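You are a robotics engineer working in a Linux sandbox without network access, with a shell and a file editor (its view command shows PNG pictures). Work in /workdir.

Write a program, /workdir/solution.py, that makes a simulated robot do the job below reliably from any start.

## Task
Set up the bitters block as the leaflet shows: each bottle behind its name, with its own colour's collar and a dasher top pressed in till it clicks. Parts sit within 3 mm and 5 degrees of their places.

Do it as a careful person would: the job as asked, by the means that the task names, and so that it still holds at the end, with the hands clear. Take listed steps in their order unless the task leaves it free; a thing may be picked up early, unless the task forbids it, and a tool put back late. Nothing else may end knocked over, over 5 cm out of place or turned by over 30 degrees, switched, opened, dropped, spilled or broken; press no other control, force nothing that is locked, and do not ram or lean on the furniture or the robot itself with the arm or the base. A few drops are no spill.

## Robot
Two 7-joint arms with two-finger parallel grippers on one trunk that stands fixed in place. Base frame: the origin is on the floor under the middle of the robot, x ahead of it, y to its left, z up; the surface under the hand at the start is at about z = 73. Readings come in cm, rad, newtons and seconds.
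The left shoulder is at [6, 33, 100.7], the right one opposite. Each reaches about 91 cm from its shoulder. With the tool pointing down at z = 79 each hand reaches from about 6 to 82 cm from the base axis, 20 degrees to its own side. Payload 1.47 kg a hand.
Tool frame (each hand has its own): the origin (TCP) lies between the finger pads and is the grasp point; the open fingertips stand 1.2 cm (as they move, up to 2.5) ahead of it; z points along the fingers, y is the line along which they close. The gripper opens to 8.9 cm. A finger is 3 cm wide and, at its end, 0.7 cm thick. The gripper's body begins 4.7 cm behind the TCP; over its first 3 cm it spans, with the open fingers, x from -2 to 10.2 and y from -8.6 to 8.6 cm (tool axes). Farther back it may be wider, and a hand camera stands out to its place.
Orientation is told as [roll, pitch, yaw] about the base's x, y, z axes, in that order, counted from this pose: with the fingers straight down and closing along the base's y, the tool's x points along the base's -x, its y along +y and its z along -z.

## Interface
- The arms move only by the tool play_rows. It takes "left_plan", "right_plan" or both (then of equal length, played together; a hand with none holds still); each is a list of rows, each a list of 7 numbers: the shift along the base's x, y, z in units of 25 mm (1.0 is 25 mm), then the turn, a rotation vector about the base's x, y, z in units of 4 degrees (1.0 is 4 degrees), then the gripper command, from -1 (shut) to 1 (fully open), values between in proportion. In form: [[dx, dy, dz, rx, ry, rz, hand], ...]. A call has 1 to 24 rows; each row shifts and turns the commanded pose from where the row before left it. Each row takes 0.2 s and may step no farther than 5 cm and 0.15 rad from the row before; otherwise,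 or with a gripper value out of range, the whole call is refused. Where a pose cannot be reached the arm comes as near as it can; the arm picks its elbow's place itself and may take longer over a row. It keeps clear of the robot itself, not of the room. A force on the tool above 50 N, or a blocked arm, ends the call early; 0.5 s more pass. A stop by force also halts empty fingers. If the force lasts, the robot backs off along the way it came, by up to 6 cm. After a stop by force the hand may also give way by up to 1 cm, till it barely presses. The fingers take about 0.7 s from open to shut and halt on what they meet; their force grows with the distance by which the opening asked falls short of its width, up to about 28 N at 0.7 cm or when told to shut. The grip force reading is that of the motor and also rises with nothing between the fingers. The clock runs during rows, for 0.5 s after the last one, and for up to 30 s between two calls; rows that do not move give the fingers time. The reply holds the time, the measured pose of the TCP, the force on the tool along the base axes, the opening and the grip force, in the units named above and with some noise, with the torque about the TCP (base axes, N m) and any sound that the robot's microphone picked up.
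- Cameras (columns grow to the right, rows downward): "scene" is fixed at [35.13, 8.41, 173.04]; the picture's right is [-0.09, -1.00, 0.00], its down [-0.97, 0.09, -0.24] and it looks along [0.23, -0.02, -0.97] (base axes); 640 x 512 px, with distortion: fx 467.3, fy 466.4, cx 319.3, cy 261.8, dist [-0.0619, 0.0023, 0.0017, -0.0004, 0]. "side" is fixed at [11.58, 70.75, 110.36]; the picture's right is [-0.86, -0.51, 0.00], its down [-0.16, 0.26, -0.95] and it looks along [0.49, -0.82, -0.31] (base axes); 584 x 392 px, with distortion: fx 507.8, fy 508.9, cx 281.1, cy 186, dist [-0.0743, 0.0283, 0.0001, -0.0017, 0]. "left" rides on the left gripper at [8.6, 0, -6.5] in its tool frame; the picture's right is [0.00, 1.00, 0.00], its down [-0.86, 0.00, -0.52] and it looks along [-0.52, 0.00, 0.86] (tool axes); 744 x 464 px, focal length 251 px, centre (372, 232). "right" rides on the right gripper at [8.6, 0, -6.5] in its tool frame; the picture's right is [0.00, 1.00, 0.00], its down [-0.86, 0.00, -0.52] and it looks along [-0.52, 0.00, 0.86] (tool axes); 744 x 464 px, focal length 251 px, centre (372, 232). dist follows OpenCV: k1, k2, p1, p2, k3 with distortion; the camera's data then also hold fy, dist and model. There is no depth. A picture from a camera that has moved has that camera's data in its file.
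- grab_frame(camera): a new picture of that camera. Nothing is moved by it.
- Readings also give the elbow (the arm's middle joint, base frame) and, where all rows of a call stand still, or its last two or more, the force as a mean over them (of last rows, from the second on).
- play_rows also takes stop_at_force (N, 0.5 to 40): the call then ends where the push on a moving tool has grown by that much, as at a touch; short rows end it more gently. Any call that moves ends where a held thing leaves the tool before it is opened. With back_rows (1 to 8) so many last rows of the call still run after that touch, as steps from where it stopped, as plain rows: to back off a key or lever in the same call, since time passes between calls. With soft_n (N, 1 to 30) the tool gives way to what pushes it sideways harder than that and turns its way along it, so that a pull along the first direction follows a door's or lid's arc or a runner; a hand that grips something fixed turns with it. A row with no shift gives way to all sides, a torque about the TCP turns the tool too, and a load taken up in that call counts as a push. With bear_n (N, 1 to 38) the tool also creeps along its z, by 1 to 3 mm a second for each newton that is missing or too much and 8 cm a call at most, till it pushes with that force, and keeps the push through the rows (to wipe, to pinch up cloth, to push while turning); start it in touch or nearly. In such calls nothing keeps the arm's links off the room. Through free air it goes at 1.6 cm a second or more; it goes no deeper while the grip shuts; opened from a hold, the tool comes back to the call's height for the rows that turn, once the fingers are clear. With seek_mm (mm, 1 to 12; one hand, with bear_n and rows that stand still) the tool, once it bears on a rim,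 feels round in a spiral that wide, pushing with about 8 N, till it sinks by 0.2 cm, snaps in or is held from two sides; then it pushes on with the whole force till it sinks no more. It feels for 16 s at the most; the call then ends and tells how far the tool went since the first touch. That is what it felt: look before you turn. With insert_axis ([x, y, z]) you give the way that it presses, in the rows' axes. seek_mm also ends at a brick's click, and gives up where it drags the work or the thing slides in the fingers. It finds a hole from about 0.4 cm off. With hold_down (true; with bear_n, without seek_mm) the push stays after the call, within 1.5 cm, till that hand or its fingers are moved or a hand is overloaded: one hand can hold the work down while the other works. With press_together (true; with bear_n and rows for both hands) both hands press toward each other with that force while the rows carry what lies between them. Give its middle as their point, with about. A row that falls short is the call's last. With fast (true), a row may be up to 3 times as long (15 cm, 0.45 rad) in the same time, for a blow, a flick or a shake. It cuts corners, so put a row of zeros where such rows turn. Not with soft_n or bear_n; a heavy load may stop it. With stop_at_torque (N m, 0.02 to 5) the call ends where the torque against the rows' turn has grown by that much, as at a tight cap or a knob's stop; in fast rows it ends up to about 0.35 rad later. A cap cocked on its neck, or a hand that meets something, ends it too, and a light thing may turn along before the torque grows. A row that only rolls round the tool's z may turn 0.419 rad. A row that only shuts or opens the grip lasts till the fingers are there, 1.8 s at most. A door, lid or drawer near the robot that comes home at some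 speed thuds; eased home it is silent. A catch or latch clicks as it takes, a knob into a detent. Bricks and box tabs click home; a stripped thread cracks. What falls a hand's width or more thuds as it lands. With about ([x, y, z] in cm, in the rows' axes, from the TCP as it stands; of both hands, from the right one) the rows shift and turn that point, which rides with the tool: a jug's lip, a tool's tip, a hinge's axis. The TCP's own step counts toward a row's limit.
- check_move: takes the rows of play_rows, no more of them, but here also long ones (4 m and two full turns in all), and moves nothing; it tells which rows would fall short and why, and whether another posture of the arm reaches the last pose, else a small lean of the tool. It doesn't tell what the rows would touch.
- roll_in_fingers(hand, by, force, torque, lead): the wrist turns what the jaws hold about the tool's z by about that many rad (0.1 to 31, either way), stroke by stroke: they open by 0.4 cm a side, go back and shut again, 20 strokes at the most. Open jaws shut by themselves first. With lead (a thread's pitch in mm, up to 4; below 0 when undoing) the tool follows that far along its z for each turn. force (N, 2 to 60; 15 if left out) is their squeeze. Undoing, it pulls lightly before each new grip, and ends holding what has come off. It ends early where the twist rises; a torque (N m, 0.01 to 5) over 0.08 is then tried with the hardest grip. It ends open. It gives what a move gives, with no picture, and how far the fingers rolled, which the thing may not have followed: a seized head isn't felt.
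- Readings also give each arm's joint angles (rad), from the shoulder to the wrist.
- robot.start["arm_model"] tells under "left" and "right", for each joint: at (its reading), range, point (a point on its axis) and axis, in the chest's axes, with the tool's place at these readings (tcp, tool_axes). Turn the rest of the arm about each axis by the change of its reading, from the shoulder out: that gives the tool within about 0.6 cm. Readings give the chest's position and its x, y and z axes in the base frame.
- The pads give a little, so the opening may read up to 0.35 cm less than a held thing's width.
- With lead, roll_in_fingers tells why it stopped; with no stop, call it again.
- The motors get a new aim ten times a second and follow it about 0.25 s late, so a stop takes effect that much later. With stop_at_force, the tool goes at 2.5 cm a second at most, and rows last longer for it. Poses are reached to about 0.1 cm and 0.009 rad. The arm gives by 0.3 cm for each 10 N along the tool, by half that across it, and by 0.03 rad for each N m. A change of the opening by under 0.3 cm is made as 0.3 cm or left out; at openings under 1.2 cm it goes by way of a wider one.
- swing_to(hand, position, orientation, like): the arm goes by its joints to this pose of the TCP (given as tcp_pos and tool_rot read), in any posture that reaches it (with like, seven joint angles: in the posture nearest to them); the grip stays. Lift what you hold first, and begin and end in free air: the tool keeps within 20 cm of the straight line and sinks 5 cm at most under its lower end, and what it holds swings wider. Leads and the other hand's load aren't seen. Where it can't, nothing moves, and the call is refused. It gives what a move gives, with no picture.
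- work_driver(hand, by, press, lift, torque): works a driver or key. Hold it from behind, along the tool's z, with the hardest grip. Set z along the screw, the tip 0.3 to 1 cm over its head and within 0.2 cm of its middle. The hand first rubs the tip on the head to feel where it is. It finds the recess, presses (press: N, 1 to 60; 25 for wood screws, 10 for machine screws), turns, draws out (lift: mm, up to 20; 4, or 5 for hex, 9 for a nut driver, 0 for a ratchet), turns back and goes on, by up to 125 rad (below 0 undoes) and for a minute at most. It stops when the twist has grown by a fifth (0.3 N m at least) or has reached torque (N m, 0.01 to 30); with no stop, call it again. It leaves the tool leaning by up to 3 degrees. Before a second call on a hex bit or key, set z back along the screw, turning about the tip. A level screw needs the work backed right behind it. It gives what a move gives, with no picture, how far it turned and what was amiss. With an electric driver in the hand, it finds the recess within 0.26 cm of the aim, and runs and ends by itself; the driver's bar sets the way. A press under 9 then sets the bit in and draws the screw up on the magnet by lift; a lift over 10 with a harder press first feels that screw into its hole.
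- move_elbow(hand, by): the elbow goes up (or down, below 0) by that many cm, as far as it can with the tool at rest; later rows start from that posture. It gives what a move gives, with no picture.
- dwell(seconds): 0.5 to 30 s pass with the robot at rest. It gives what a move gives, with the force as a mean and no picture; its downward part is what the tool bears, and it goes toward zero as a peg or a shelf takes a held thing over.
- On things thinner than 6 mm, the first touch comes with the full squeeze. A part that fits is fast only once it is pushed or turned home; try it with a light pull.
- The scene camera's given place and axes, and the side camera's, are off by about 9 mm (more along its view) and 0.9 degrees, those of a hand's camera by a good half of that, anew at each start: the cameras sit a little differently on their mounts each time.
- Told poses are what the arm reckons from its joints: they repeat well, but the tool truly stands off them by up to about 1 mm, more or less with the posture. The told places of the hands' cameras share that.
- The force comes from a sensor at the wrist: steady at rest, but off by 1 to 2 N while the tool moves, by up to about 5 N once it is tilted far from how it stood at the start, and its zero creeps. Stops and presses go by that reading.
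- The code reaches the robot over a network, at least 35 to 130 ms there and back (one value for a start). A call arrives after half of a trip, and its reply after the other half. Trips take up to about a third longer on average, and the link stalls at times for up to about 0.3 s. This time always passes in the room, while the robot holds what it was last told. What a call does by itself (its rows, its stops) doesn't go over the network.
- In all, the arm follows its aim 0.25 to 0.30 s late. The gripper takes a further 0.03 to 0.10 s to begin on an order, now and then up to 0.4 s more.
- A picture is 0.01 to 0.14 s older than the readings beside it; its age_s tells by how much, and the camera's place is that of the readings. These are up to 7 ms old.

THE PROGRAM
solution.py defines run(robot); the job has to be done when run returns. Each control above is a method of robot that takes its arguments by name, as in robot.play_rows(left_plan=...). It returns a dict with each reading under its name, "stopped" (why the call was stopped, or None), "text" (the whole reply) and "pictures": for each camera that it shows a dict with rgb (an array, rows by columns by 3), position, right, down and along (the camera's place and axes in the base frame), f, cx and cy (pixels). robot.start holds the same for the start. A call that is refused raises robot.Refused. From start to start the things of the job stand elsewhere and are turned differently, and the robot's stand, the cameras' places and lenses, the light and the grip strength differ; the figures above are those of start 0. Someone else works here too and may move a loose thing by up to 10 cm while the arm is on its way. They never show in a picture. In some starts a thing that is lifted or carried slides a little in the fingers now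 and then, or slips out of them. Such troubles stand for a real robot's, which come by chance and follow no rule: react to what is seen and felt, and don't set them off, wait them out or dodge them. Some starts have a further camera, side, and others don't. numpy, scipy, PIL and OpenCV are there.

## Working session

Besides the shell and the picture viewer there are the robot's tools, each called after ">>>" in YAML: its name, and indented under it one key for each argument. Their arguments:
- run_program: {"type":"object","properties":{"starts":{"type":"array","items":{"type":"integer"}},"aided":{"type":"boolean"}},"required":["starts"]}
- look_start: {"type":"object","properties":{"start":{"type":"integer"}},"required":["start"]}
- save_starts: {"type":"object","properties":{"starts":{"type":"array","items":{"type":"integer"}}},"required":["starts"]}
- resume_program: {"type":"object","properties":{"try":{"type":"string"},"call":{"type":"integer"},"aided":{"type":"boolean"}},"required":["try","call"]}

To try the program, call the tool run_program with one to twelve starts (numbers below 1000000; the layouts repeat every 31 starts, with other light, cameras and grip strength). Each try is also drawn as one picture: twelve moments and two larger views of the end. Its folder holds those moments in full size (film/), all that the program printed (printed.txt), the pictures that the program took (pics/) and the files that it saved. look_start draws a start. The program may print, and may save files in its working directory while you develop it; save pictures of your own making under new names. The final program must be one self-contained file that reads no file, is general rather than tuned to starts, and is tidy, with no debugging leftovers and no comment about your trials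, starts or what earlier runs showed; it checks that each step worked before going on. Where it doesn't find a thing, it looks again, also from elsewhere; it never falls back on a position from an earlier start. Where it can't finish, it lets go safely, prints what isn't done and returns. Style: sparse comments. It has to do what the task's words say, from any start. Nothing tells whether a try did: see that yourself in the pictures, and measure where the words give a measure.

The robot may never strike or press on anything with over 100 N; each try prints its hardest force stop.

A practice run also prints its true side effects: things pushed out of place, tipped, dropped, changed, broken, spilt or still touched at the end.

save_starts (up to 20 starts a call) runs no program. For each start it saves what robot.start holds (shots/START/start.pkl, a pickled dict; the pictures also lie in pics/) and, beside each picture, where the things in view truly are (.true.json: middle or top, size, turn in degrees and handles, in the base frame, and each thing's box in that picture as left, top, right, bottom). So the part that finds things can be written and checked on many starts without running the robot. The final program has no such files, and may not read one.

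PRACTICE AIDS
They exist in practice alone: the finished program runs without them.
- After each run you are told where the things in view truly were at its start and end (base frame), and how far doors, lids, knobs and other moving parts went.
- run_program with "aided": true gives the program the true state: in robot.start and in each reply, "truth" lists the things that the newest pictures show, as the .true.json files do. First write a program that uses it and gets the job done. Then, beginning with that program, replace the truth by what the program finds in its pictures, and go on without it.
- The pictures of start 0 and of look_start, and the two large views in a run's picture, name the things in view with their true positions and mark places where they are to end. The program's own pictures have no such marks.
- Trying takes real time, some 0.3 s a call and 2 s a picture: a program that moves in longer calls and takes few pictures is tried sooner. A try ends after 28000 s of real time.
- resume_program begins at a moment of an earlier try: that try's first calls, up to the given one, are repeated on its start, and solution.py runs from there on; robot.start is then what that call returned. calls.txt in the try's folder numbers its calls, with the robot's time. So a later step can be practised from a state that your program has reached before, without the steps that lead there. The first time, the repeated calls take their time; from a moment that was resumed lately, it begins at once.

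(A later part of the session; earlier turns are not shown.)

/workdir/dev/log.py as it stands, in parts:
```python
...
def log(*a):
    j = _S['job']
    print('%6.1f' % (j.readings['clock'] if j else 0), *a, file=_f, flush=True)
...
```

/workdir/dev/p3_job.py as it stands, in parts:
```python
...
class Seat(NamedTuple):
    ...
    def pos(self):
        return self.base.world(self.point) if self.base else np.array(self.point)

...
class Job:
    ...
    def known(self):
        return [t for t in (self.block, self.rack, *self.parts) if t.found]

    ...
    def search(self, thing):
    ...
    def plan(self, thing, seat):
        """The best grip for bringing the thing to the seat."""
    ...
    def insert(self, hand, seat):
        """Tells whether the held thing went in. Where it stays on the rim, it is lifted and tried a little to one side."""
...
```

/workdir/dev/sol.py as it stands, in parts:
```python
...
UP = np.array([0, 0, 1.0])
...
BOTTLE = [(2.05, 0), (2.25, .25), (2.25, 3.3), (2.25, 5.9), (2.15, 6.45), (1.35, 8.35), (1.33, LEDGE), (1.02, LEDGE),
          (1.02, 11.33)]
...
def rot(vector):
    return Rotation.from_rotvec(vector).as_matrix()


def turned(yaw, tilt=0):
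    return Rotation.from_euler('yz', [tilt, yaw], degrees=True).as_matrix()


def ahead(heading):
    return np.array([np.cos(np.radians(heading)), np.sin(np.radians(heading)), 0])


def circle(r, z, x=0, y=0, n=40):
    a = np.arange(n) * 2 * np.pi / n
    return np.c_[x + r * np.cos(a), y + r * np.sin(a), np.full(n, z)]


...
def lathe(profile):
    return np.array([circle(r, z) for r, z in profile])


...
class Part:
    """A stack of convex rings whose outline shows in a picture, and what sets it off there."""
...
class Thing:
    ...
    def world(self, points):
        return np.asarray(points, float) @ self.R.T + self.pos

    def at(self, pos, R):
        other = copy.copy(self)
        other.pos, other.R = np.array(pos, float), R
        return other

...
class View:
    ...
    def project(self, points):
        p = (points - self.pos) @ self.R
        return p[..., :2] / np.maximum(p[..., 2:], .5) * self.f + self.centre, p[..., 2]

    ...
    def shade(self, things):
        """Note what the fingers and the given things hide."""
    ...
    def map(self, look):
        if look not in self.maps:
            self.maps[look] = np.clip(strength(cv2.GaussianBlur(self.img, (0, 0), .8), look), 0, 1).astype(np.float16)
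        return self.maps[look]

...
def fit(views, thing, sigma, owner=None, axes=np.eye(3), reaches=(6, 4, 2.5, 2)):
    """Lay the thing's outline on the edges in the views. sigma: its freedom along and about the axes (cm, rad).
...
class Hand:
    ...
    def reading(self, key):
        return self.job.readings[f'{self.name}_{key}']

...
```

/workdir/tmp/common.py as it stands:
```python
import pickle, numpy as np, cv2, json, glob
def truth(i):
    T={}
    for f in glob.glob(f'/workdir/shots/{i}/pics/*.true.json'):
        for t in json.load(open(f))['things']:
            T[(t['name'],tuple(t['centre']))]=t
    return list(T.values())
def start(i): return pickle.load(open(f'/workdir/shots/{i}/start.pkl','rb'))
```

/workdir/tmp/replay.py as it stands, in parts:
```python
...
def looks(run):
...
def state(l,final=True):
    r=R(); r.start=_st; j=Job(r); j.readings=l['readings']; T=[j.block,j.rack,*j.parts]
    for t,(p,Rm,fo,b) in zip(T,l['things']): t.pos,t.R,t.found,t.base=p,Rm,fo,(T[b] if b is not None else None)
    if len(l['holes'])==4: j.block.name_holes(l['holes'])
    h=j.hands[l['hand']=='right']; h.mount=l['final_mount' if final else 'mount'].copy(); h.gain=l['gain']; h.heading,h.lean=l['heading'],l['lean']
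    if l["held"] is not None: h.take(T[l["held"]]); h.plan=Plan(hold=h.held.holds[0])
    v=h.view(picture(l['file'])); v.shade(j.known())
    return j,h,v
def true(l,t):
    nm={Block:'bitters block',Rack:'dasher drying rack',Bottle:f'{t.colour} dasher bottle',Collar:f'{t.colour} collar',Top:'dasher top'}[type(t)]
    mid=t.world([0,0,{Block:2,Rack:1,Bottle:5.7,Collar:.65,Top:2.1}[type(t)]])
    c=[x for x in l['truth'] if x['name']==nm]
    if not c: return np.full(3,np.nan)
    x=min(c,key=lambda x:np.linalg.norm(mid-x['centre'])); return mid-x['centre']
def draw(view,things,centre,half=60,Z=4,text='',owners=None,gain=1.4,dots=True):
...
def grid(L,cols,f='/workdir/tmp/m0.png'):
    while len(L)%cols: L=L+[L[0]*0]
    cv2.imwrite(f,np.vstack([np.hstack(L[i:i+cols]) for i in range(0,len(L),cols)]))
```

```bash
cd /workdir && cat > tmp/a2.py <<'E'
import sys,os; sys.path.insert(0,'/workdir/tmp')
from replay import *
out=[]
for run in sorted(glob.glob('runs/016_*'))[:4]:
    L=looks(os.path.basename(run))
    for l in L:
        if l['held'] is None or not 2<=l['held']<6: continue
        j,h,v=state(l); t=h.held; e=true(l,t)
        t.pos=t.pos-e; t.R=np.eye(3); v.shade(j.known())
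        c=t.world([0,0,4]); half=50; Z=3.2
        im=draw(v,[],c,half=half,Z=Z,text=f"{run[-7:]} {l['k']} {h.lean:.0f}")
        im=np.ascontiguousarray(im[::-1,::-1]); lo=np.round(v.project(c)[0]-half)
        for z,col in ((.25,(255,0,0)),(3.3,(0,255,255)),(5.9,(255,255,255))):
            P=circle(2.25,z,n=60); P=P[(P@ahead(h.heading))>.8]
            for p in v.project(t.world(P))[0]: cv2.circle(im,tuple(np.int32((p-lo)*Z)),1,col,-1)
        out.append(np.ascontiguousarray(im[::-1,::-1]))
grid(out[:16],4)
E
python tmp/a2.py
```

```text
(no output)
```

View /workdir/tmp/m0.png

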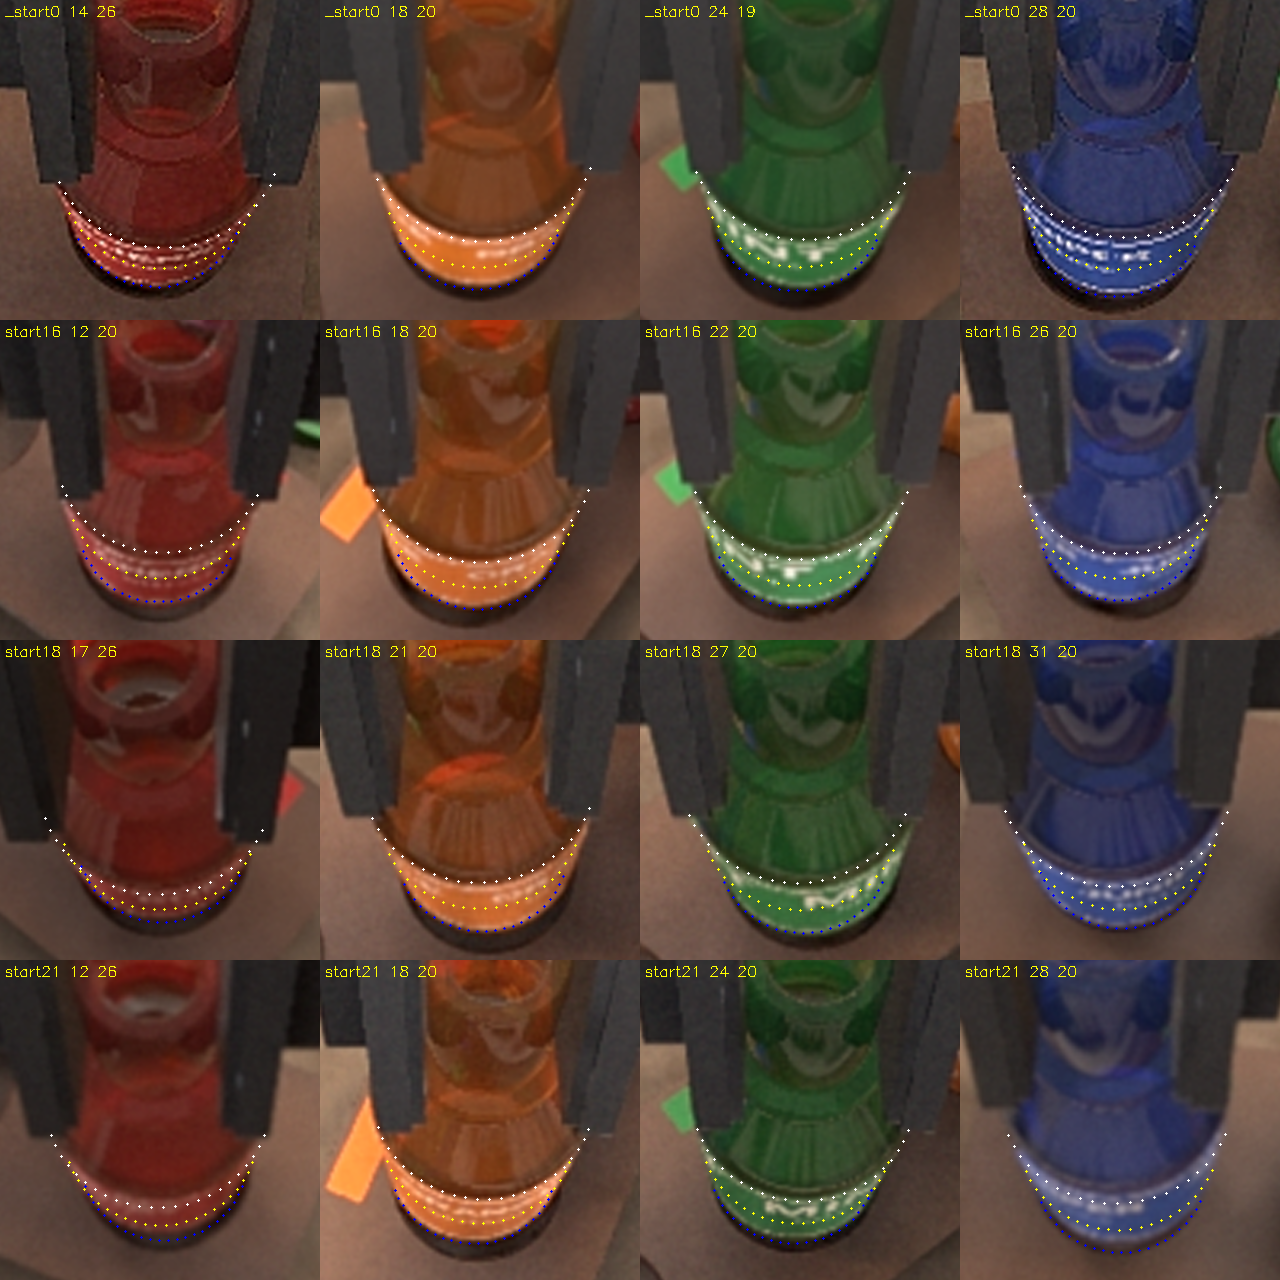

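```bash
cd /workdir && cat > tmp/a3.py <<'E'
import sys,os; sys.path.insert(0,'/workdir/tmp')
from replay import *
from multiprocessing import Pool
def levels(j,hand,view):
    thing=hand.held.at(hand.held.pos, hand.held.R); res=[]
    pivot = thing.world([0, 0, hand.plan.hold.lowest + .8])
    for sigma, axes, swings in (((0, 0, .3, 0, 0, 0), np.eye(3), [0]), ((.3, .08, .3, .015, .01, 0), hand.R, [0]),
                                ((.3, .08, .3, .015, .08, 0), hand.R, [0, .15, -.15])):
        fits = []
        for R, slide in product([rot(hand.R[:, 1] * swing) for swing in swings], (0, .35, .7)):
            start = thing.at(pivot + R @ (thing.pos - pivot) - UP * slide, R @ thing.R)
            fitted, quality = fit([view], start, sigma, hand.held, axes)
            fits.append((quality - slide / 15, fitted))
        res.append(max(fits, key=lambda f: f[0]))
    return res
def one(run):
    out=[]
    for l in looks(os.path.basename(run)):
        if l['held'] is None or not 2<=l['held']<6: continue
        j,h,v=state(l); t=h.held
        if t.lies or abs(h.reading('width')-2.04)>.4: continue
        s=f"{run[5:]:13s} k{l['k']:<3d} {t.colour:6s} e0 {true(l,t)}"
        Q=[]
        for look in (t.colour,'bright '+t.colour,'any'):
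            t.whole=[Part(lathe(BOTTLE),look)]
            r=levels(j,h,v); Q.append([q for q,_ in r])
            s+=' | '+' '.join('%.2f'%q for q,_ in r)+' dz %5.2f'%(r[0][1].pos[2]-t.pos[2])+' dx %5.2f'%((r[1][1].pos-t.pos)@ahead(h.heading))
        out.append((s,Q))
    return out
if __name__=='__main__':
    runs=[r for p in sys.argv[1:] for r in sorted(glob.glob(f'runs/{p}*'))]
    with Pool(2) as p: R=[x for o in p.map(one,runs) for x in o]
    pickle.dump(R,open('tmp/a3.pkl','wb'))
    Q=np.array([q for _,q in R]); print(len(Q))
    for i in range(3): print('lvl1 pct',np.percentile(Q[:,i,0],[0,2,10,50]),'gain2',np.percentile(Q[:,i,1]-Q[:,i,0],[50,90,98,100]),'gain3',np.percentile(Q[:,i,2]-Q[:,i,:2].max(1),[50,90,98,100]))
    for s,q in R:
        q=np.array(q)
        if (q[:2,1:].max(1)-q[:2,0]).max()>.2 or q[:2,0].min()<.5: print(s)
E
time python tmp/a3.py 015 016 018 019
```

```text
196
lvl1 pct [0.26 0.42 0.55 0.76] gain2 [0.1  0.26 0.37 0.46] gain3 [0.02 0.1  0.19 0.28]
lvl1 pct [0.08 0.2  0.32 0.7 ] gain2 [0.08 0.27 0.4  0.41] gain3 [0.   0.07 0.17 0.49]
lvl1 pct [0.3  0.5  0.65 0.85] gain2 [0.1  0.28 0.37 0.47] gain3 [0.   0.03 0.07 0.28]
015_start0    k14  red    e0 [0.05 0.06 0.02] | 0.59 0.79 0.77 dz  0.22 dx -0.03 | 0.67 0.94 0.98 dz  0.26 dx -0.11 | 0.75 1.00 1.00 dz  0.26 dx -0.09
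015_start0    k18  orange e0 [0.03 0.09 0.03] | 0.69 0.88 0.93 dz -0.02 dx  0.33 | 0.81 0.82 0.85 dz -0.02 dx -0.06 | 0.91 1.00 1.00 dz -0.02 dx  0.03
015_start0    k22  green  e0 [ 0.04 -0.   -0.06] | 0.93 0.98 1.00 dz  0.14 dx -0.06 | 0.76 0.96 0.96 dz  0.14 dx -0.09 | 0.82 0.98 0.99 dz  0.15 dx -0.07
015_start0    k26  blue   e0 [-0.03 -0.04 -0.05] | 0.75 1.00 0.98 dz -0.02 dx  0.07 | 0.61 0.68 0.71 dz -0.04 dx -0.06 | 0.80 0.93 0.93 dz -0.00 dx  0.06
015_start12   k12  red    e0 [-0.   -0.06 -0.02] | 0.62 0.70 0.83 dz  0.06 dx  0.12 | 0.70 0.76 0.77 dz  0.06 dx -0.03 | 0.88 0.91 0.91 dz  0.07 dx  0.02
015_start12   k16  orange e0 [0.05 0.06 0.03] | 0.58 0.68 0.78 dz  0.06 dx  0.06 | 0.44 0.58 0.57 dz  0.06 dx -0.10 | 0.81 0.96 0.96 dz  0.07 dx  0.03
015_start12   k24  blue   e0 [-0.03  0.03  0.  ] | 0.73 0.95 1.00 dz -0.07 dx  0.12 | 0.56 0.63 0.84 dz -0.13 dx -0.11 | 0.86 0.97 0.97 dz -0.06 dx  0.11
015_start13   k12  red    e0 [ 0.02 -0.01  0.02] | 0.51 0.72 0.79 dz -0.12 dx -0.01 | 0.63 0.90 0.93 dz -0.23 dx  0.01 | 0.72 0.94 0.92 dz -0.32 dx  0.02
015_start13   k16  orange e0 [-0.01 -0.04  0.02] | 0.70 0.73 0.94 dz  0.05 dx -0.01 | 0.81 0.82 0.82 dz  0.05 dx -0.09 | 0.85 1.00 0.98 dz  0.06 dx  0.01
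015_start13   k20  green  e0 [-0.08  0.02  0.02] | 0.67 0.98 1.00 dz -0.21 dx  0.13 | 0.81 0.96 0.98 dz -0.22 dx  0.12 | 0.70 0.96 0.96 dz -0.21 dx  0.13
015_start13   k28  blue   e0 [ 0.1  -0.01 -0.07] | 0.52 0.79 0.76 dz  0.06 dx -0.07 | 0.30 0.63 0.62 dz  0.05 dx -0.31 | 0.60 0.93 0.91 dz  0.05 dx -0.09
015_start14   k20  green  e0 [-0.12  0.1  -0.01] | 0.47 0.92 0.95 dz  0.01 dx  0.18 | 0.67 0.85 0.84 dz  0.00 dx  0.12 | 0.57 0.87 0.89 dz  0.01 dx  0.15
015_start14   k24  blue   e0 [ 0.07 -0.04 -0.04] | 0.84 0.95 0.95 dz -0.04 dx -0.06 | 0.35 0.61 0.63 dz -0.11 dx -0.31 | 0.87 0.98 0.98 dz -0.04 dx -0.07
015_start15   k12  red    e0 [ 0.03 -0.01 -0.  ] | 0.67 0.83 0.91 dz  0.00 dx  0.00 | 0.79 0.93 0.94 dz -0.00 dx  0.02 | 0.84 0.98 0.98 dz -0.50 dx  0.05
015_start15   k16  orange e0 [ 0.07  0.08 -0.06] | 0.77 0.79 0.88 dz -0.05 dx  0.01 | 0.61 0.79 0.84 dz -0.05 dx -0.14 | 0.95 0.91 0.95 dz -0.04 dx -0.04
015_start15   k24  blue   e0 [ 0.07  0.01 -0.03] | 0.81 1.00 0.98 dz  0.01 dx -0.02 | 0.47 0.75 0.79 dz -0.02 dx -0.14 | 0.83 0.98 1.00 dz  0.01 dx -0.01
015_start16   k24  blue   e0 [ 0.03 -0.06  0.02] | 0.73 1.00 1.00 dz -0.14 dx  0.12 | 0.32 0.41 0.52 dz -0.21 dx -0.18 | 0.77 0.96 0.96 dz -0.14 dx  0.11
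015_start17   k24  blue   e0 [-0.09  0.19 -0.02] | 0.88 0.95 0.98 dz  0.09 dx -0.03 | 0.33 0.55 0.65 dz  0.10 dx -0.29 | 0.85 0.91 0.93 dz  0.09 dx -0.04
015_start18   k14  red    e0 [-0.02  0.1   0.  ] | 0.51 0.92 0.90 dz  0.12 dx -0.12 | 0.51 0.91 0.91 dz  0.12 dx -0.10 | 0.61 0.98 1.00 dz  0.11 dx -0.08
015_start18   k22  green  e0 [-0.02  0.05 -0.01] | 0.75 0.86 0.88 dz -0.01 dx  0.08 | 0.72 0.93 0.94 dz -0.02 dx  0.05 | 0.73 0.90 0.91 dz -0.01 dx  0.07
015_start18   k26  blue   e0 [-0.03  0.03  0.03] | 0.78 0.96 1.00 dz  0.00 dx -0.06 | 0.26 0.57 0.53 dz -0.03 dx -0.27 | 0.83 0.96 0.96 dz -0.00 dx -0.07
015_start19   k24  blue   e0 [ 0.04 -0.05 -0.02] | 0.97 0.95 0.97 dz  0.12 dx -0.03 | 0.39 0.57 0.56 dz  0.07 dx -0.22 | 0.98 0.96 0.96 dz  0.13 dx -0.05
015_start5    k24  blue   e0 [ 0.02 -0.03  0.05] | 0.93 0.93 1.00 dz  0.00 dx  0.02 | 0.29 0.36 0.40 dz -0.01 dx -0.20 | 0.89 0.91 0.94 dz  0.01 dx -0.00
015_start7    k12  red    e0 [-0.05 -0.16 -0.03] | 0.62 0.84 0.84 dz -0.16 dx  0.09 | 0.70 0.85 0.84 dz -0.16 dx  0.01 | 0.80 0.98 0.95 dz -0.16 dx  0.06
015_start7    k20  green  e0 [-0.21  0.09 -0.09] | 0.69 0.87 0.90 dz  0.05 dx  0.15 | 0.58 0.83 0.85 dz  0.05 dx  0.13 | 0.74 0.90 0.92 dz  0.06 dx  0.14
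015_start7    k24  blue   e0 [-0.07 -0.   -0.05] | 0.84 0.93 0.95 dz  0.00 dx -0.01 | 0.50 0.61 0.77 dz -0.04 dx -0.19 | 0.93 0.95 0.98 dz  0.00 dx -0.04
015_start9    k24  green  e0 [-0.09  0.04  0.01] | 0.73 0.93 0.95 dz -0.00 dx -0.08 | 0.73 0.93 0.94 dz  0.00 dx -0.09 | 0.73 0.95 0.93 dz  0.01 dx -0.10
015_start9    k28  blue   e0 [ 0.04 -0.01 -0.07] | 0.82 0.93 1.00 dz -0.06 dx  0.03 | 0.40 0.50 0.53 dz -0.08 dx -0.11 | 0.84 0.93 0.95 dz -0.05 dx  0.01
016_start0    k14  red    e0 [-0.08  0.05 -0.02] | 0.70 0.77 0.83 dz -0.10 dx  0.11 | 0.69 0.96 0.96 dz -0.08 dx  0.07 | 0.75 0.92 0.92 dz -0.09 dx  0.07
016_start16   k12  red    e0 [0.05 0.03 0.01] | 0.53 0.66 0.76 dz -0.08 dx -0.14 | 0.66 0.63 0.69 dz -0.09 dx  0.01 | 0.89 0.96 0.95 dz -0.08 dx  0.09
016_start16   k18  orange e0 [-0.12 -0.07  0.  ] | 0.59 0.72 0.81 dz -0.02 dx  0.08 | 0.64 0.59 0.61 dz -0.03 dx -0.11 | 0.94 0.98 0.98 dz -0.02 dx  0.01
016_start16   k26  blue   e0 [ 0.04  0.03 -0.05] | 0.88 1.00 1.00 dz  0.02 dx  0.04 | 0.33 0.43 0.50 dz  0.01 dx -0.12 | 0.89 0.96 0.99 dz  0.02 dx  0.04
016_start18   k31  blue   e0 [-0.05 -0.07  0.29] | 0.77 0.98 0.98 dz -0.20 dx  0.09 | 0.32 0.48 0.54 dz -0.21 dx -0.09 | 0.84 0.96 0.96 dz -0.20 dx  0.08
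016_start21   k28  blue   e0 [-0.32 -0.15 -0.51] | 0.49 0.72 0.76 dz  0.18 dx  0.12 | 0.21 0.46 0.46 dz  0.12 dx -0.18 | 0.69 0.83 0.88 dz  0.18 dx  0.09
016_start22   k18  orange e0 [0.02 0.1  0.01] | 0.70 0.85 0.84 dz -0.04 dx -0.04 | 0.64 0.85 0.86 dz -0.04 dx -0.14 | 0.74 0.98 1.00 dz -0.04 dx -0.09
016_start22   k26  blue   e0 [ 0.09 -0.07 -0.03] | 0.66 0.79 0.85 dz -0.00 dx -0.07 | 0.22 0.44 0.48 dz -0.04 dx -0.33 | 0.66 0.93 0.95 dz  0.00 dx -0.13
016_start24   k22  green  e0 [ 0.06 -0.08 -0.03] | 0.87 0.96 0.98 dz  0.08 dx -0.07 | 0.76 0.97 0.97 dz  0.07 dx -0.09 | 0.84 0.95 0.95 dz  0.09 dx -0.09
016_start24   k26  blue   e0 [-0.04 -0.2  -0.06] | 0.85 0.96 0.98 dz  0.02 dx -0.06 | 0.44 0.64 0.67 dz  0.01 dx -0.26 | 0.77 0.95 0.93 dz  0.02 dx -0.08
016_start25   k12  red    e0 [-0.08  0.15 -0.01] | 0.67 0.90 0.93 dz -0.04 dx  0.37 | 0.81 0.86 0.86 dz -0.04 dx  0.05 | 0.91 0.98 1.00 dz -0.04 dx  0.08
016_start25   k22  green  e0 [-0.2   0.15 -0.47] | 0.42 0.63 0.60 dz -0.37 dx  0.18 | 0.38 0.78 0.78 dz  0.06 dx  0.16 | 0.67 0.88 0.89 dz -0.42 dx  0.16
016_start25   k28  blue   e0 [-0.03 -0.1  -0.02] | 0.98 0.98 1.00 dz -0.10 dx -0.00 | 0.49 0.64 0.63 dz -0.13 dx -0.17 | 0.97 0.97 0.97 dz -0.10 dx -0.01
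016_start26   k28  blue   e0 [0.01 0.09 0.03] | 0.96 0.98 1.00 dz  0.07 dx -0.04 | 0.56 0.72 0.88 dz  0.01 dx -0.17 | 0.93 0.95 0.95 dz  0.07 dx -0.07
016_start27   k12  red    e0 [-0.07  0.    0.13] | 0.60 0.76 0.89 dz  0.03 dx -0.16 | 0.64 0.71 0.77 dz  0.04 dx -0.10 | 0.80 0.98 0.98 dz  0.03 dx  0.06
016_start27   k18  orange e0 [-0.03 -0.04  0.29] | 0.57 0.78 0.91 dz -0.00 dx  0.30 | 0.78 0.82 0.79 dz -0.00 dx -0.06 | 0.89 0.98 0.98 dz -0.00 dx -0.00
016_start27   k28  blue   e0 [-0.02  0.   -0.03] | 0.78 0.91 1.00 dz -0.09 dx  0.05 | 0.59 0.55 0.59 dz -0.10 dx -0.07 | 0.84 0.89 0.95 dz -0.09 dx  0.03
016_start29   k26  blue   e0 [-0.05 -0.01  0.03] | 0.71 0.92 0.98 dz  0.07 dx -0.04 | 0.36 0.63 0.84 dz  0.05 dx -0.22 | 0.74 0.95 0.95 dz  0.05 dx -0.05
016_start30   k16  orange e0 [-0.09  0.03  0.12] | 0.49 0.77 0.74 dz -0.04 dx  0.20 | 0.75 0.73 0.69 dz -0.05 dx  0.01 | 0.62 0.91 0.91 dz -0.04 dx  0.13
016_start30   k22  green  e0 [-0.25  0.16 -0.5 ] | 0.48 0.82 0.81 dz  0.17 dx  0.18 | 0.46 0.85 0.83 dz  0.17 dx  0.14 | 0.57 0.88 0.91 dz -0.25 dx  0.16
016_start30   k28  blue   e0 [-0.14 -0.05 -0.24] | 0.65 0.89 0.93 dz -0.03 dx  0.15 | 0.22 0.36 0.52 dz -0.09 dx -0.12 | 0.64 0.93 0.93 dz -0.02 dx  0.14
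018_start100  k16  orange e0 [nan nan nan] | 0.64 0.86 0.94 dz  0.16 dx  0.38 | 0.70 0.76 0.78 dz  0.15 dx -0.05 | 0.65 0.97 0.96 dz  0.15 dx  0.11
018_start100  k20  green  e0 [nan nan nan] | 0.70 0.93 0.95 dz  0.25 dx  0.09 | 0.72 0.93 0.89 dz  0.26 dx  0.05 | 0.72 0.91 0.89 dz  0.25 dx  0.06
018_start100  k24  blue   e0 [nan nan nan] | 0.66 0.95 1.00 dz -0.04 dx  0.17 | 0.54 0.53 0.57 dz -0.08 dx -0.05 | 0.67 0.96 0.95 dz -0.03 dx  0.15
018_start101  k16  orange e0 [nan nan nan] | 0.59 0.92 0.97 dz -0.18 dx  0.28 | 0.87 0.88 0.93 dz -0.18 dx -0.06 | 0.96 0.96 0.98 dz -0.18 dx -0.02
018_start101  k24  blue   e0 [nan nan nan] | 0.95 0.96 0.98 dz -0.02 dx -0.02 | 0.36 0.53 0.59 dz -0.06 dx -0.25 | 0.91 0.98 0.98 dz -0.02 dx -0.02
018_start102  k12  red    e0 [nan nan nan] | 0.61 0.88 0.90 dz -0.11 dx  0.02 | 0.65 0.91 0.93 dz -0.10 dx  0.01 | 0.67 0.96 0.94 dz -0.10 dx  0.01
018_start102  k16  orange e0 [nan nan nan] | 0.63 0.83 0.84 dz -0.05 dx  0.12 | 0.83 0.74 0.78 dz -0.04 dx -0.03 | 0.81 0.92 0.94 dz -0.03 dx  0.06
018_start102  k24  blue   e0 [nan nan nan] | 0.56 0.84 0.91 dz  0.04 dx -0.07 | 0.19 0.49 0.49 dz  0.01 dx -0.33 | 0.65 0.88 0.89 dz  0.04 dx -0.10
018_start103  k24  blue   e0 [nan nan nan] | 0.68 0.94 0.92 dz  0.01 dx  0.09 | 0.29 0.35 0.36 dz -0.01 dx -0.05 | 0.70 0.98 0.94 dz  0.02 dx  0.09
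018_start104  k16  orange e0 [nan nan nan] | 0.65 0.66 0.88 dz -0.03 dx -0.04 | 0.73 0.83 0.88 dz -0.04 dx -0.00 | 0.82 0.98 0.96 dz -0.04 dx  0.07
018_start105  k16  orange e0 [nan nan nan] | 0.55 0.79 0.78 dz -0.11 dx  0.24 | 0.62 0.68 0.69 dz -0.12 dx  0.07 | 0.60 0.97 0.98 dz -0.56 dx  0.18
018_start105  k20  green  e0 [nan nan nan] | 0.63 0.95 0.95 dz -0.10 dx  0.21 | 0.41 0.82 0.85 dz -0.11 dx  0.18 | 0.52 0.89 0.91 dz -0.69 dx  0.19
018_start105  k24  blue   e0 [nan nan nan] | 0.71 0.82 0.88 dz  0.10 dx -0.07 | 0.38 0.65 0.83 dz  0.08 dx -0.33 | 0.77 0.91 0.91 dz  0.14 dx -0.09
018_start106  k24  blue   e0 [nan nan nan] | 0.75 0.86 0.88 dz -0.08 dx  0.00 | 0.17 0.44 0.44 dz -0.13 dx -0.22 | 0.77 0.93 0.95 dz -0.08 dx  0.00
018_start107  k20  green  e0 [nan nan nan] | 0.56 0.93 0.93 dz -0.04 dx  0.13 | 0.67 0.92 0.92 dz -0.05 dx  0.12 | 0.64 0.91 0.93 dz -0.04 dx  0.12
018_start107  k24  blue   e0 [nan nan nan] | 0.58 0.79 0.84 dz  0.05 dx -0.04 | 0.41 0.62 0.65 dz  0.02 dx -0.28 | 0.68 0.81 0.84 dz  0.06 dx -0.06
018_start109  k12  red    e0 [nan nan nan] | 0.49 0.73 0.85 dz -0.43 dx -0.14 | 0.69 0.72 0.71 dz -0.42 dx  0.02 | 0.90 0.92 0.89 dz -0.46 dx  0.06
018_start109  k24  blue   e0 [nan nan nan] | 0.55 0.93 0.98 dz  0.19 dx  0.06 | 0.25 0.58 0.59 dz  0.19 dx -0.16 | 0.65 0.84 0.85 dz  0.19 dx  0.02
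018_start110  k20  green  e0 [nan nan nan] | 0.78 1.00 1.00 dz -0.12 dx  0.09 | 0.78 0.97 0.97 dz -0.12 dx  0.09 | 0.81 1.00 1.00 dz -0.11 dx  0.09
018_start110  k24  blue   e0 [nan nan nan] | 0.68 0.89 0.90 dz  0.07 dx  0.13 | 0.55 0.61 0.77 dz  0.04 dx -0.10 | 0.72 0.90 0.90 dz  0.08 dx  0.11
018_start111  k15  red    e0 [nan nan nan] | 0.58 0.88 0.88 dz  0.18 dx -0.17 | 0.48 0.89 0.95 dz  0.18 dx -0.19 | 0.60 1.00 1.00 dz  0.18 dx -0.14
018_start111  k27  blue   e0 [nan nan nan] | 0.76 0.95 0.96 dz  0.08 dx -0.09 | 0.26 0.53 0.56 dz  0.05 dx -0.22 | 0.72 0.94 0.94 dz  0.09 dx -0.12
019_start100  k16  orange e0 [nan nan nan] | 0.41 0.72 0.83 dz  0.03 dx  0.34 | 0.37 0.59 0.63 dz  0.04 dx -0.25 | 0.67 0.91 0.89 dz  0.04 dx -0.06
019_start100  k17  orange e0 [nan nan nan] | 0.37 0.60 0.88 dz -0.41 dx  0.45 | 0.28 0.28 0.77 dz -0.44 dx  0.18 | 0.41 0.72 1.00 dz -0.41 dx  0.39
019_start100  k18  orange e0 [nan nan nan] | 0.26 0.43 0.46 dz -0.17 dx  0.36 | 0.08 0.08 0.12 dz -0.19 dx  0.08 | 0.30 0.66 0.67 dz -0.16 dx  0.40
019_start100  k19  orange e0 [nan nan nan] | 0.29 0.28 0.39 dz  0.02 dx -0.01 | 0.29 0.29 0.38 dz  0.01 dx -0.01 | 0.31 0.30 0.40 dz  0.03 dx -0.01
019_start100  k31  blue   e0 [nan nan nan] | 0.80 0.96 1.00 dz -0.01 dx -0.03 | 0.37 0.63 0.67 dz -0.06 dx -0.18 | 0.89 0.98 0.98 dz -0.00 dx -0.04
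019_start101  k16  orange e0 [nan nan nan] | 0.76 0.74 0.98 dz -0.06 dx  0.03 | 0.86 0.88 0.88 dz -0.06 dx -0.11 | 1.00 1.00 1.00 dz -0.06 dx -0.03
019_start101  k24  blue   e0 [nan nan nan] | 0.79 0.88 0.91 dz -0.01 dx -0.00 | 0.21 0.46 0.45 dz -0.06 dx -0.22 | 0.81 0.96 0.96 dz -0.01 dx -0.01
019_start104  k12  red    e0 [nan nan nan] | 0.54 0.69 0.78 dz -0.15 dx -0.11 | 0.72 0.76 0.85 dz -0.15 dx  0.04 | 0.91 0.96 0.96 dz -0.15 dx  0.09
019_start104  k24  blue   e0 [nan nan nan] | 0.87 1.00 1.00 dz -0.03 dx  0.03 | 0.57 0.67 0.78 dz -0.08 dx -0.07 | 0.91 0.96 0.96 dz -0.03 dx  0.02
019_start107  k12  red    e0 [nan nan nan] | 0.67 0.87 0.90 dz  0.09 dx  0.29 | 0.76 0.86 0.88 dz  0.09 dx -0.02 | 0.85 0.96 0.94 dz  0.08 dx  0.02
019_start109  k16  orange e0 [nan nan nan] | 0.50 0.58 0.70 dz -0.02 dx -0.01 | 0.38 0.53 0.56 dz -0.08 dx -0.06 | 0.55 0.83 0.85 dz -0.04 dx  0.07
019_start109  k24  blue   e0 [nan nan nan] | 0.76 0.96 0.98 dz  0.07 dx -0.05 | 0.23 0.45 0.54 dz  0.04 dx -0.20 | 0.74 0.93 0.93 dz  0.07 dx -0.09
019_start111  k14  red    e0 [nan nan nan] | 0.51 0.86 0.89 dz  0.13 dx -0.13 | 0.49 0.88 0.88 dz  0.14 dx -0.15 | 0.51 0.98 0.98 dz  0.14 dx -0.13
019_start111  k22  green  e0 [nan nan nan] | 0.48 0.93 0.95 dz  0.04 dx -0.10 | 0.46 0.87 0.90 dz  0.04 dx -0.10 | 0.57 0.92 0.95 dz  0.04 dx -0.11
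019_start111  k26  blue   e0 [nan nan nan] | 0.74 1.00 1.00 dz  0.04 dx -0.10 | 0.31 0.57 0.57 dz  0.01 dx -0.21 | 0.69 0.94 0.94 dz  0.04 dx -0.11
019_start112  k16  orange e0 [nan nan nan] | 0.65 0.78 0.92 dz -0.15 dx  0.37 | 0.74 0.82 0.89 dz -0.16 dx  0.01 | 0.84 0.95 0.95 dz -0.16 dx  0.08
019_start113  k24  blue   e0 [nan nan nan] | 0.83 0.95 0.97 dz -0.06 dx  0.05 | 0.32 0.60 0.58 dz -0.10 dx -0.27 | 0.90 0.92 0.91 dz -0.06 dx  0.03
019_start114  k16  orange e0 [nan nan nan] | 0.59 0.73 0.77 dz  0.09 dx  0.04 | 0.43 0.56 0.61 dz  0.07 dx -0.30 | 0.43 0.79 0.85 dz  0.08 dx -0.10
019_start114  k20  green  e0 [nan nan nan] | 0.63 0.90 0.93 dz  0.11 dx -0.17 | 0.57 0.87 0.89 dz  0.11 dx -0.21 | 0.61 0.82 0.90 dz  0.12 dx -0.20
019_start114  k24  blue   e0 [nan nan nan] | 0.96 1.00 1.00 dz -0.13 dx -0.04 | 0.34 0.50 0.63 dz -0.19 dx -0.30 | 0.86 0.96 0.96 dz -0.12 dx -0.05
019_start115  k24  blue   e0 [nan nan nan] | 0.53 0.87 0.92 dz -0.03 dx  0.02 | 0.19 0.48 0.52 dz -0.00 dx -0.16 | 0.60 0.91 0.91 dz -0.07 dx  0.00
019_start116  k12  red    e0 [nan nan nan] | 0.68 0.72 0.88 dz -0.02 dx  0.22 | 0.79 0.78 0.78 dz -0.02 dx -0.03 | 0.96 0.96 0.96 dz -0.02 dx -0.02
019_start116  k24  blue   e0 [nan nan nan] | 0.89 1.00 1.00 dz -0.04 dx -0.05 | 0.37 0.59 0.68 dz -0.06 dx -0.18 | 0.94 0.96 0.96 dz -0.03 dx -0.05
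019_start117  k24  blue   e0 [nan nan nan] | 0.83 0.88 0.94 dz -0.02 dx -0.01 | 0.43 0.58 0.63 dz -0.05 dx -0.18 | 0.87 0.91 0.91 dz -0.01 dx  0.01
real	0m44.302s
user	1m17.879s
sys	0m0.578s
```

```bash
cd /workdir && python - <<'E'
import sys; sys.path.insert(0,'/workdir/tmp')
from replay import *
L=looks('016_start0'); l=L[14]
for x in l['truth'][:20]: print(x)
E
```

```text
{'name': 'bitters block', 'centre': [65.4, -1.2, 75.0], 'size': [31.0, 8.4, 4.0], 'yaw': -81.0, 'tilt': 0, 'foot_top_z': [73.0, 77.0]}
{'name': 'red dasher bottle', 'centre': [63.8, 9.7, 84.1], 'size': [4.5, 4.5, 11.4], 'yaw': -137.0, 'tilt': 1, 'foot_top_z': [78.3, 89.8]}
{'name': 'red collar', 'centre': [42.4, 3.4, 73.6], 'size': [3.2, 3.0, 1.3], 'yaw': -107.0, 'tilt': 0, 'foot_top_z': [73.0, 74.3]}
{'name': 'orange dasher bottle', 'centre': [69.4, 23.9, 78.7], 'size': [4.5, 4.5, 11.4], 'yaw': -91.0, 'tilt': 0, 'foot_top_z': [73.0, 84.4]}
{'name': 'orange collar', 'centre': [49.7, 22.3, 73.6], 'size': [3.2, 3.0, 1.3], 'yaw': -101.0, 'tilt': 0, 'foot_top_z': [73.0, 74.3]}
{'name': 'green dasher bottle', 'centre': [58.0, 21.6, 78.7], 'size': [4.5, 4.5, 11.4], 'yaw': -29.0, 'tilt': 0, 'foot_top_z': [73.0, 84.4]}
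{'name': 'green collar', 'centre': [47.6, 8.2, 73.6], 'size': [3.2, 3.0, 1.3], 'yaw': 7.0, 'tilt': 0, 'foot_top_z': [73.0, 74.3]}
{'name': 'blue dasher bottle', 'centre': [67.1, -24.1, 78.7], 'size': [4.5, 4.5, 11.4], 'yaw': -17.0, 'tilt': 0, 'foot_top_z': [73.0, 84.4]}
{'name': 'blue collar', 'centre': [55.2, 14.2, 73.6], 'size': [3.2, 3.0, 1.3], 'yaw': -122.0, 'tilt': 0, 'foot_top_z': [73.0, 74.3]}
{'name': 'dasher top', 'centre': [50.3, -1.7, 74.4], 'size': [2.5, 2.5, 4.2], 'yaw': 152.0, 'tilt': 65, 'foot_top_z': [72.4, 76.4]}
{'name': 'dasher top', 'centre': [51.3, -15.0, 75.7], 'size': [2.5, 2.5, 4.2], 'yaw': -103.0, 'tilt': 0, 'foot_top_z': [73.6, 77.8]}
{'name': 'dasher top', 'centre': [50.2, -19.7, 75.7], 'size': [2.5, 2.5, 4.2], 'yaw': -103.0, 'tilt': 0, 'foot_top_z': [73.6, 77.8]}
{'name': 'dasher top', 'centre': [49.1, -24.3, 75.7], 'size': [2.5, 2.5, 4.2], 'yaw': -103.0, 'tilt': 0, 'foot_top_z': [73.6, 77.8]}
{'name': 'leaflet', 'centre': [85.0, -12.6, 86.3], 'size': [42.0, 19.3, 26.5], 'yaw': -92.0, 'tilt': 0, 'foot_top_z': [73.0, 99.5]}
{'name': 'dasher drying rack', 'centre': [50.8, -17.3, 74.0], 'size': [19.0, 4.0, 2.0], 'yaw': -103.0, 'tilt': 0, 'foot_top_z': [73.0, 75.0]}
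```

```bash
cd /workdir && cat > tmp/a4.py <<'E'
import sys,os,re; sys.path.insert(0,'/workdir/tmp')
from replay import *
from multiprocessing import Pool
from a3 import levels
def one(run):
    out=[]; T=open(run+'/log.txt').read()
    for l in looks(os.path.basename(run)):
        if l['held'] is None or not 2<=l['held']<6: continue
        j,h,v=state(l); t=h.held
        if t.lies or abs(h.reading('width')-2.04)>.4: continue
        seg=T.split('look k=%d\n'%l['k'])[1].split('look k=')[0]
        m=re.search(r'in hand \[([^\]]*)\]',seg); lw=re.findall(r'lowered (-?[\d.]+) \[([^\]]*)\]',seg)
        if not m or not lw or 'sight block' not in seg: continue
        used=h.pos+h.R@np.array(m.group(1).split(),float)
        t.whole=[Part(lathe(BOTTLE),'any')]
        r=levels(j,h,v); H=turned(h.heading)
        d=[(f.pos-used)@H for _,f in r]
        aim=np.array(lw[0][1].split(),float)@H; end=np.array(lw[-1][1].split(),float)@H
        out.append((run[5:],l['k'],t.colour,[float(x[0]) for x in lw],d,aim,end,[q for q,_ in r],true(l,t.at(used,t.R))@H,true(l,j.block)@H))
    return out
if __name__=='__main__':
    runs=[r for p in sys.argv[1:] for r in sorted(glob.glob(f'runs/{p}*'))]
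    with Pool(2) as p: R=[x for o in p.map(one,runs) for x in o]
    pickle.dump(R,open('tmp/a4.pkl','wb'))
    for miss in (True,False):
        S=[r for r in R if (r[3][0]>1)==miss]
        for lv in range(3): print(miss,len(S),'lvl',lv,'|d+aim|',np.percentile([np.linalg.norm((r[4][lv]+r[5])[:2]) for r in S],[10,50,90,100]))
    for r in R:
        if r[3][0]>1: print(r[0],r[1],r[2],r[3][:2],'d2',r[4][1],'d3',r[4][2][:2],'aim',r[5][:2],'end',r[6][:2])
E
time python tmp/a4.py 015 016 018 019
```

```text
True 51 lvl 0 |d+aim| [0.02 0.05 0.11 0.32]
True 51 lvl 1 |d+aim| [0.03 0.06 0.15 0.49]
True 51 lvl 2 |d+aim| [0.03 0.08 0.15 2.05]
False 96 lvl 0 |d+aim| [0.03 0.06 0.12 0.32]
False 96 lvl 1 |d+aim| [0.02 0.07 0.12 0.2 ]
False 96 lvl 2 |d+aim| [0.02 0.07 0.13 1.32]
016_start0 18 orange [2.13, -0.03] d2 [0.   0.02 0.06] d3 [0.01 0.02] aim [ 0.02 -0.05] end [ 0.1  -0.03]
016_start0 28 blue [2.13, -0.02] d2 [0.01 0.05 0.04] d3 [0.01 0.05] aim [-0.11  0.03] end [0.03 0.05]
016_start16 12 red [2.13, -0.04] d2 [0.08 0.   0.16] d3 [0.09 0.  ] aim [-0.08  0.01] end [-0.04 -0.06]
016_start16 26 blue [2.23, 0.02] d2 [0.04 0.04 0.09] d3 [0.04 0.03] aim [-0.03 -0.03] end [ 0.01 -0.05]
016_start18 21 orange [2.24, 0.04] d2 [0.04 0.05 0.08] d3 [0.04 0.06] aim [ 0.07 -0.  ] end [0.05 0.03]
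016_start21 12 red [2.05, -0.12] d2 [ 0.05 -0.03  0.11] d3 [ 0.05 -0.03] aim [-0.02  0.01] end [ 0.04 -0.01]
016_start21 18 orange [2.11, -0.15] d2 [0.12 0.01 0.24] d3 [0.13 0.01] aim [0.04 0.01] end [ 0.04 -0.01]
016_start21 28 blue [2.05, -0.09] d2 [-0.03 -0.   -0.05] d3 [-0.09 -0.  ] aim [ 0.01 -0.05] end [0.09 0.02]
016_start22 12 red [2.13, 0.11] d2 [0.12 0.03 0.18] d3 [0.11 0.03] aim [0. 0.] end [ 0.19 -0.03]
016_start24 12 red [2.16, -0.04] d2 [-0.05 -0.03 -0.06] d3 [-0.07 -0.03] aim [0.   0.01] end [0.09 0.01]
016_start25 12 red [2.23, -0.04] d2 [0.08 0.01 0.15] d3 [0.08 0.01] aim [ 0.03 -0.  ] end [0.04 0.09]
016_start25 22 green [1.58, 1.65] d2 [0.16 0.01 0.59] d3 [0.14 0.01] aim [-0.05  0.01] end [0.11 0.03]
016_start25 28 blue [2.14, -0.06] d2 [-0.02 -0.02  0.03] d3 [-0.01 -0.03] aim [0.02 0.03] end [0.01 0.02]
016_start26 12 red [2.25, 0.07] d2 [-0.05 -0.01 -0.04] d3 [-0.04 -0.01] aim [-0.   -0.02] end [ 0.04 -0.08]
016_start26 22 green [2.27, 0.08] d2 [ 0.05 -0.07  0.07] d3 [ 0.05 -0.07] aim [ 0.03 -0.03] end [ 0.09 -0.02]
016_start27 12 red [2.36, 0.22] d2 [0.06 0.05 0.08] d3 [0.07 0.04] aim [-0.05 -0.06] end [0.14 0.04]
016_start27 22 green [2.23, -0.02] d2 [-0.03  0.01 -0.01] d3 [-0.03  0.01] aim [ 0.07 -0.05] end [ 0.1  -0.08]
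016_start28 24 blue [2.15, -0.03] d2 [0.02 0.04 0.08] d3 [0.02 0.05] aim [ 0.04 -0.02] end [0.1  0.05]
016_start29 20 green [2.13, -0.09] d2 [ 0.05 -0.    0.1 ] d3 [ 0.05 -0.01] aim [ 0.03 -0.04] end [ 0.07 -0.05]
016_start30 16 orange [2.24, 0.05] d2 [ 0.14 -0.01  0.18] d3 [ 0.13 -0.01] aim [-0.06 -0.08] end [ 0.08 -0.1 ]
016_start30 22 green [2.02, -0.14] d2 [-0.02  0.   -0.03] d3 [-0.05 -0.01] aim [ 0.03 -0.07] end [0.06 0.01]
016_start30 28 blue [2.15, -0.23] d2 [ 0.14 -0.09  0.16] d3 [ 0.13 -0.09] aim [-0.03  0.01] end [0.04 0.  ]
018_start100 12 red [2.18, -0.06] d2 [ 0.   -0.07  0.03] d3 [ 0.   -0.07] aim [-0.    0.03] end [0.02 0.05]
018_start100 24 blue [2.19, 0.03] d2 [-0.02 -0.02 -0.04] d3 [-0.03 -0.02] aim [ 0.01 -0.01] end [ 0.16 -0.02]
018_start102 16 orange [2.17, 0.02] d2 [0.06 0.02 0.14] d3 [0.07 0.01] aim [0.06 0.07] end [0.06 0.04]
018_start102 20 green [2.18, -0.0] d2 [ 0.02 -0.02  0.05] d3 [ 0.02 -0.02] aim [-0.03  0.01] end [ 0.06 -0.01]
018_start103 24 blue [2.22, -0.07] d2 [ 0.09 -0.1   0.11] d3 [ 0.08 -0.1 ] aim [-0.04  0.02] end [0.03 0.03]
018_start104 12 red [2.07, -0.02] d2 [ 0.02 -0.04  0.04] d3 [ 0.02 -0.05] aim [-0.03 -0.02] end [0.17 0.02]
018_start104 16 orange [2.43, 2.34] d2 [ 0.07 -0.05  0.11] d3 [ 0.07 -0.05] aim [-0.05  0.01] end [ 0.03 -0.01]
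018_start105 12 red [2.23, 0.05] d2 [-0.08 -0.03 -0.08] d3 [-0.08 -0.04] aim [-0.01  0.01] end [ 0.04 -0.03]
018_start105 16 orange [2.37, 0.18] d2 [ 0.17 -0.03  0.26] d3 [ 0.17 -0.03] aim [-0.11  0.02] end [0.04 0.05]
018_start105 24 blue [2.27, 0.1] d2 [-0.08 -0.05 -0.1 ] d3 [-0.08 -0.05] aim [-0.01  0.07] end [0.16 0.03]
018_start106 12 red [2.04, -0.15] d2 [0.06 0.02 0.17] d3 [0.06 0.02] aim [-0.04 -0.05] end [ 0.07 -0.03]
018_start107 12 red [2.28, 0.04] d2 [ 0.05 -0.01  0.06] d3 [ 0.05 -0.01] aim [ 0.08 -0.  ] end [ 0.11 -0.01]
018_start108 24 blue [2.39, 0.17] d2 [ 0.08 -0.02  0.1 ] d3 [ 0.08 -0.02] aim [-0.04 -0.02] end [ 0.01 -0.02]
018_start109 12 red [2.57, 0.37] d2 [ 0.06 -0.02  0.13] d3 [ 0.07 -0.01] aim [-0.05 -0.04] end [0.13 0.01]
018_start109 20 green [2.24, -0.01] d2 [-0.    0.03  0.02] d3 [-0.    0.03] aim [ 0.07 -0.  ] end [ 0.11 -0.02]
018_start111 15 red [2.08, -0.08] d2 [ 0.03 -0.04  0.07] d3 [ 0.04 -0.04] aim [-0.11  0.01] end [-0.    0.01]
018_start111 19 orange [2.31, 0.06] d2 [-0.09  0.03 -0.06] d3 [-0.08  0.03] aim [0.02 0.06] end [-0.01  0.09]
019_start100 12 red [2.1, -0.14] d2 [ 0.04 -0.07  0.11] d3 [ 0.05 -0.07] aim [-0.06 -0.02] end [ 0.05 -0.04]
019_start100 16 orange [2.96, 2.92] d2 [-0.41  0.06 -0.34] d3 [-0.39  0.06] aim [0.03 0.06] end [0.27 0.11]
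019_start100 17 orange [2.56, 2.55] d2 [0.39 0.02 0.33] d3 [-2.03  0.04] aim [-0.02 -0.06] end [0.26 0.21]
019_start100 18 orange [2.34, 2.32] d2 [ 0.4  -0.03  0.45] d3 [ 0.39 -0.03] aim [ 0.08 -0.03] end [0.25 0.23]
019_start101 12 red [2.11, -0.08] d2 [-0.02  0.01  0.03] d3 [-0.01  0.  ] aim [ 0.05 -0.03] end [ 0.08 -0.06]
019_start104 12 red [2.08, -0.13] d2 [0.09 0.   0.18] d3 [0.09 0.  ] aim [ 0.01 -0.02] end [0.06 0.04]
019_start107 16 orange [2.2, -0.12] d2 [-0.02  0.06 -0.05] d3 [0.02 0.07] aim [ 0.04 -0.03] end [-0.01 -0.04]
019_start107 24 blue [2.23, 0.03] d2 [ 0.05 -0.04  0.09] d3 [ 0.05 -0.04] aim [-0.    0.01] end [ 0.08 -0.  ]
019_start109 16 orange [2.28, -0.02] d2 [0.08 0.15 0.18] d3 [0.07 0.16] aim [ 0.07 -0.03] end [ 0.   -0.08]
019_start111 22 green [2.21, -0.04] d2 [-0.   -0.01 -0.02] d3 [0.01 0.01] aim [-0.03  0.01] end [ 0.01 -0.03]
019_start113 12 red [2.22, 0.03] d2 [-0.04 -0.04 -0.09] d3 [-0.01 -0.04] aim [0. 0.] end [ 0.02 -0.01]
019_start117 12 red [2.19, 2.01] d2 [0.02 0.03 0.07] d3 [0.02 0.02] aim [ 0.02 -0.03] end [-0.2 -0. ]
real	0m14.248s
user	0m27.020s
sys	0m0.361s
```

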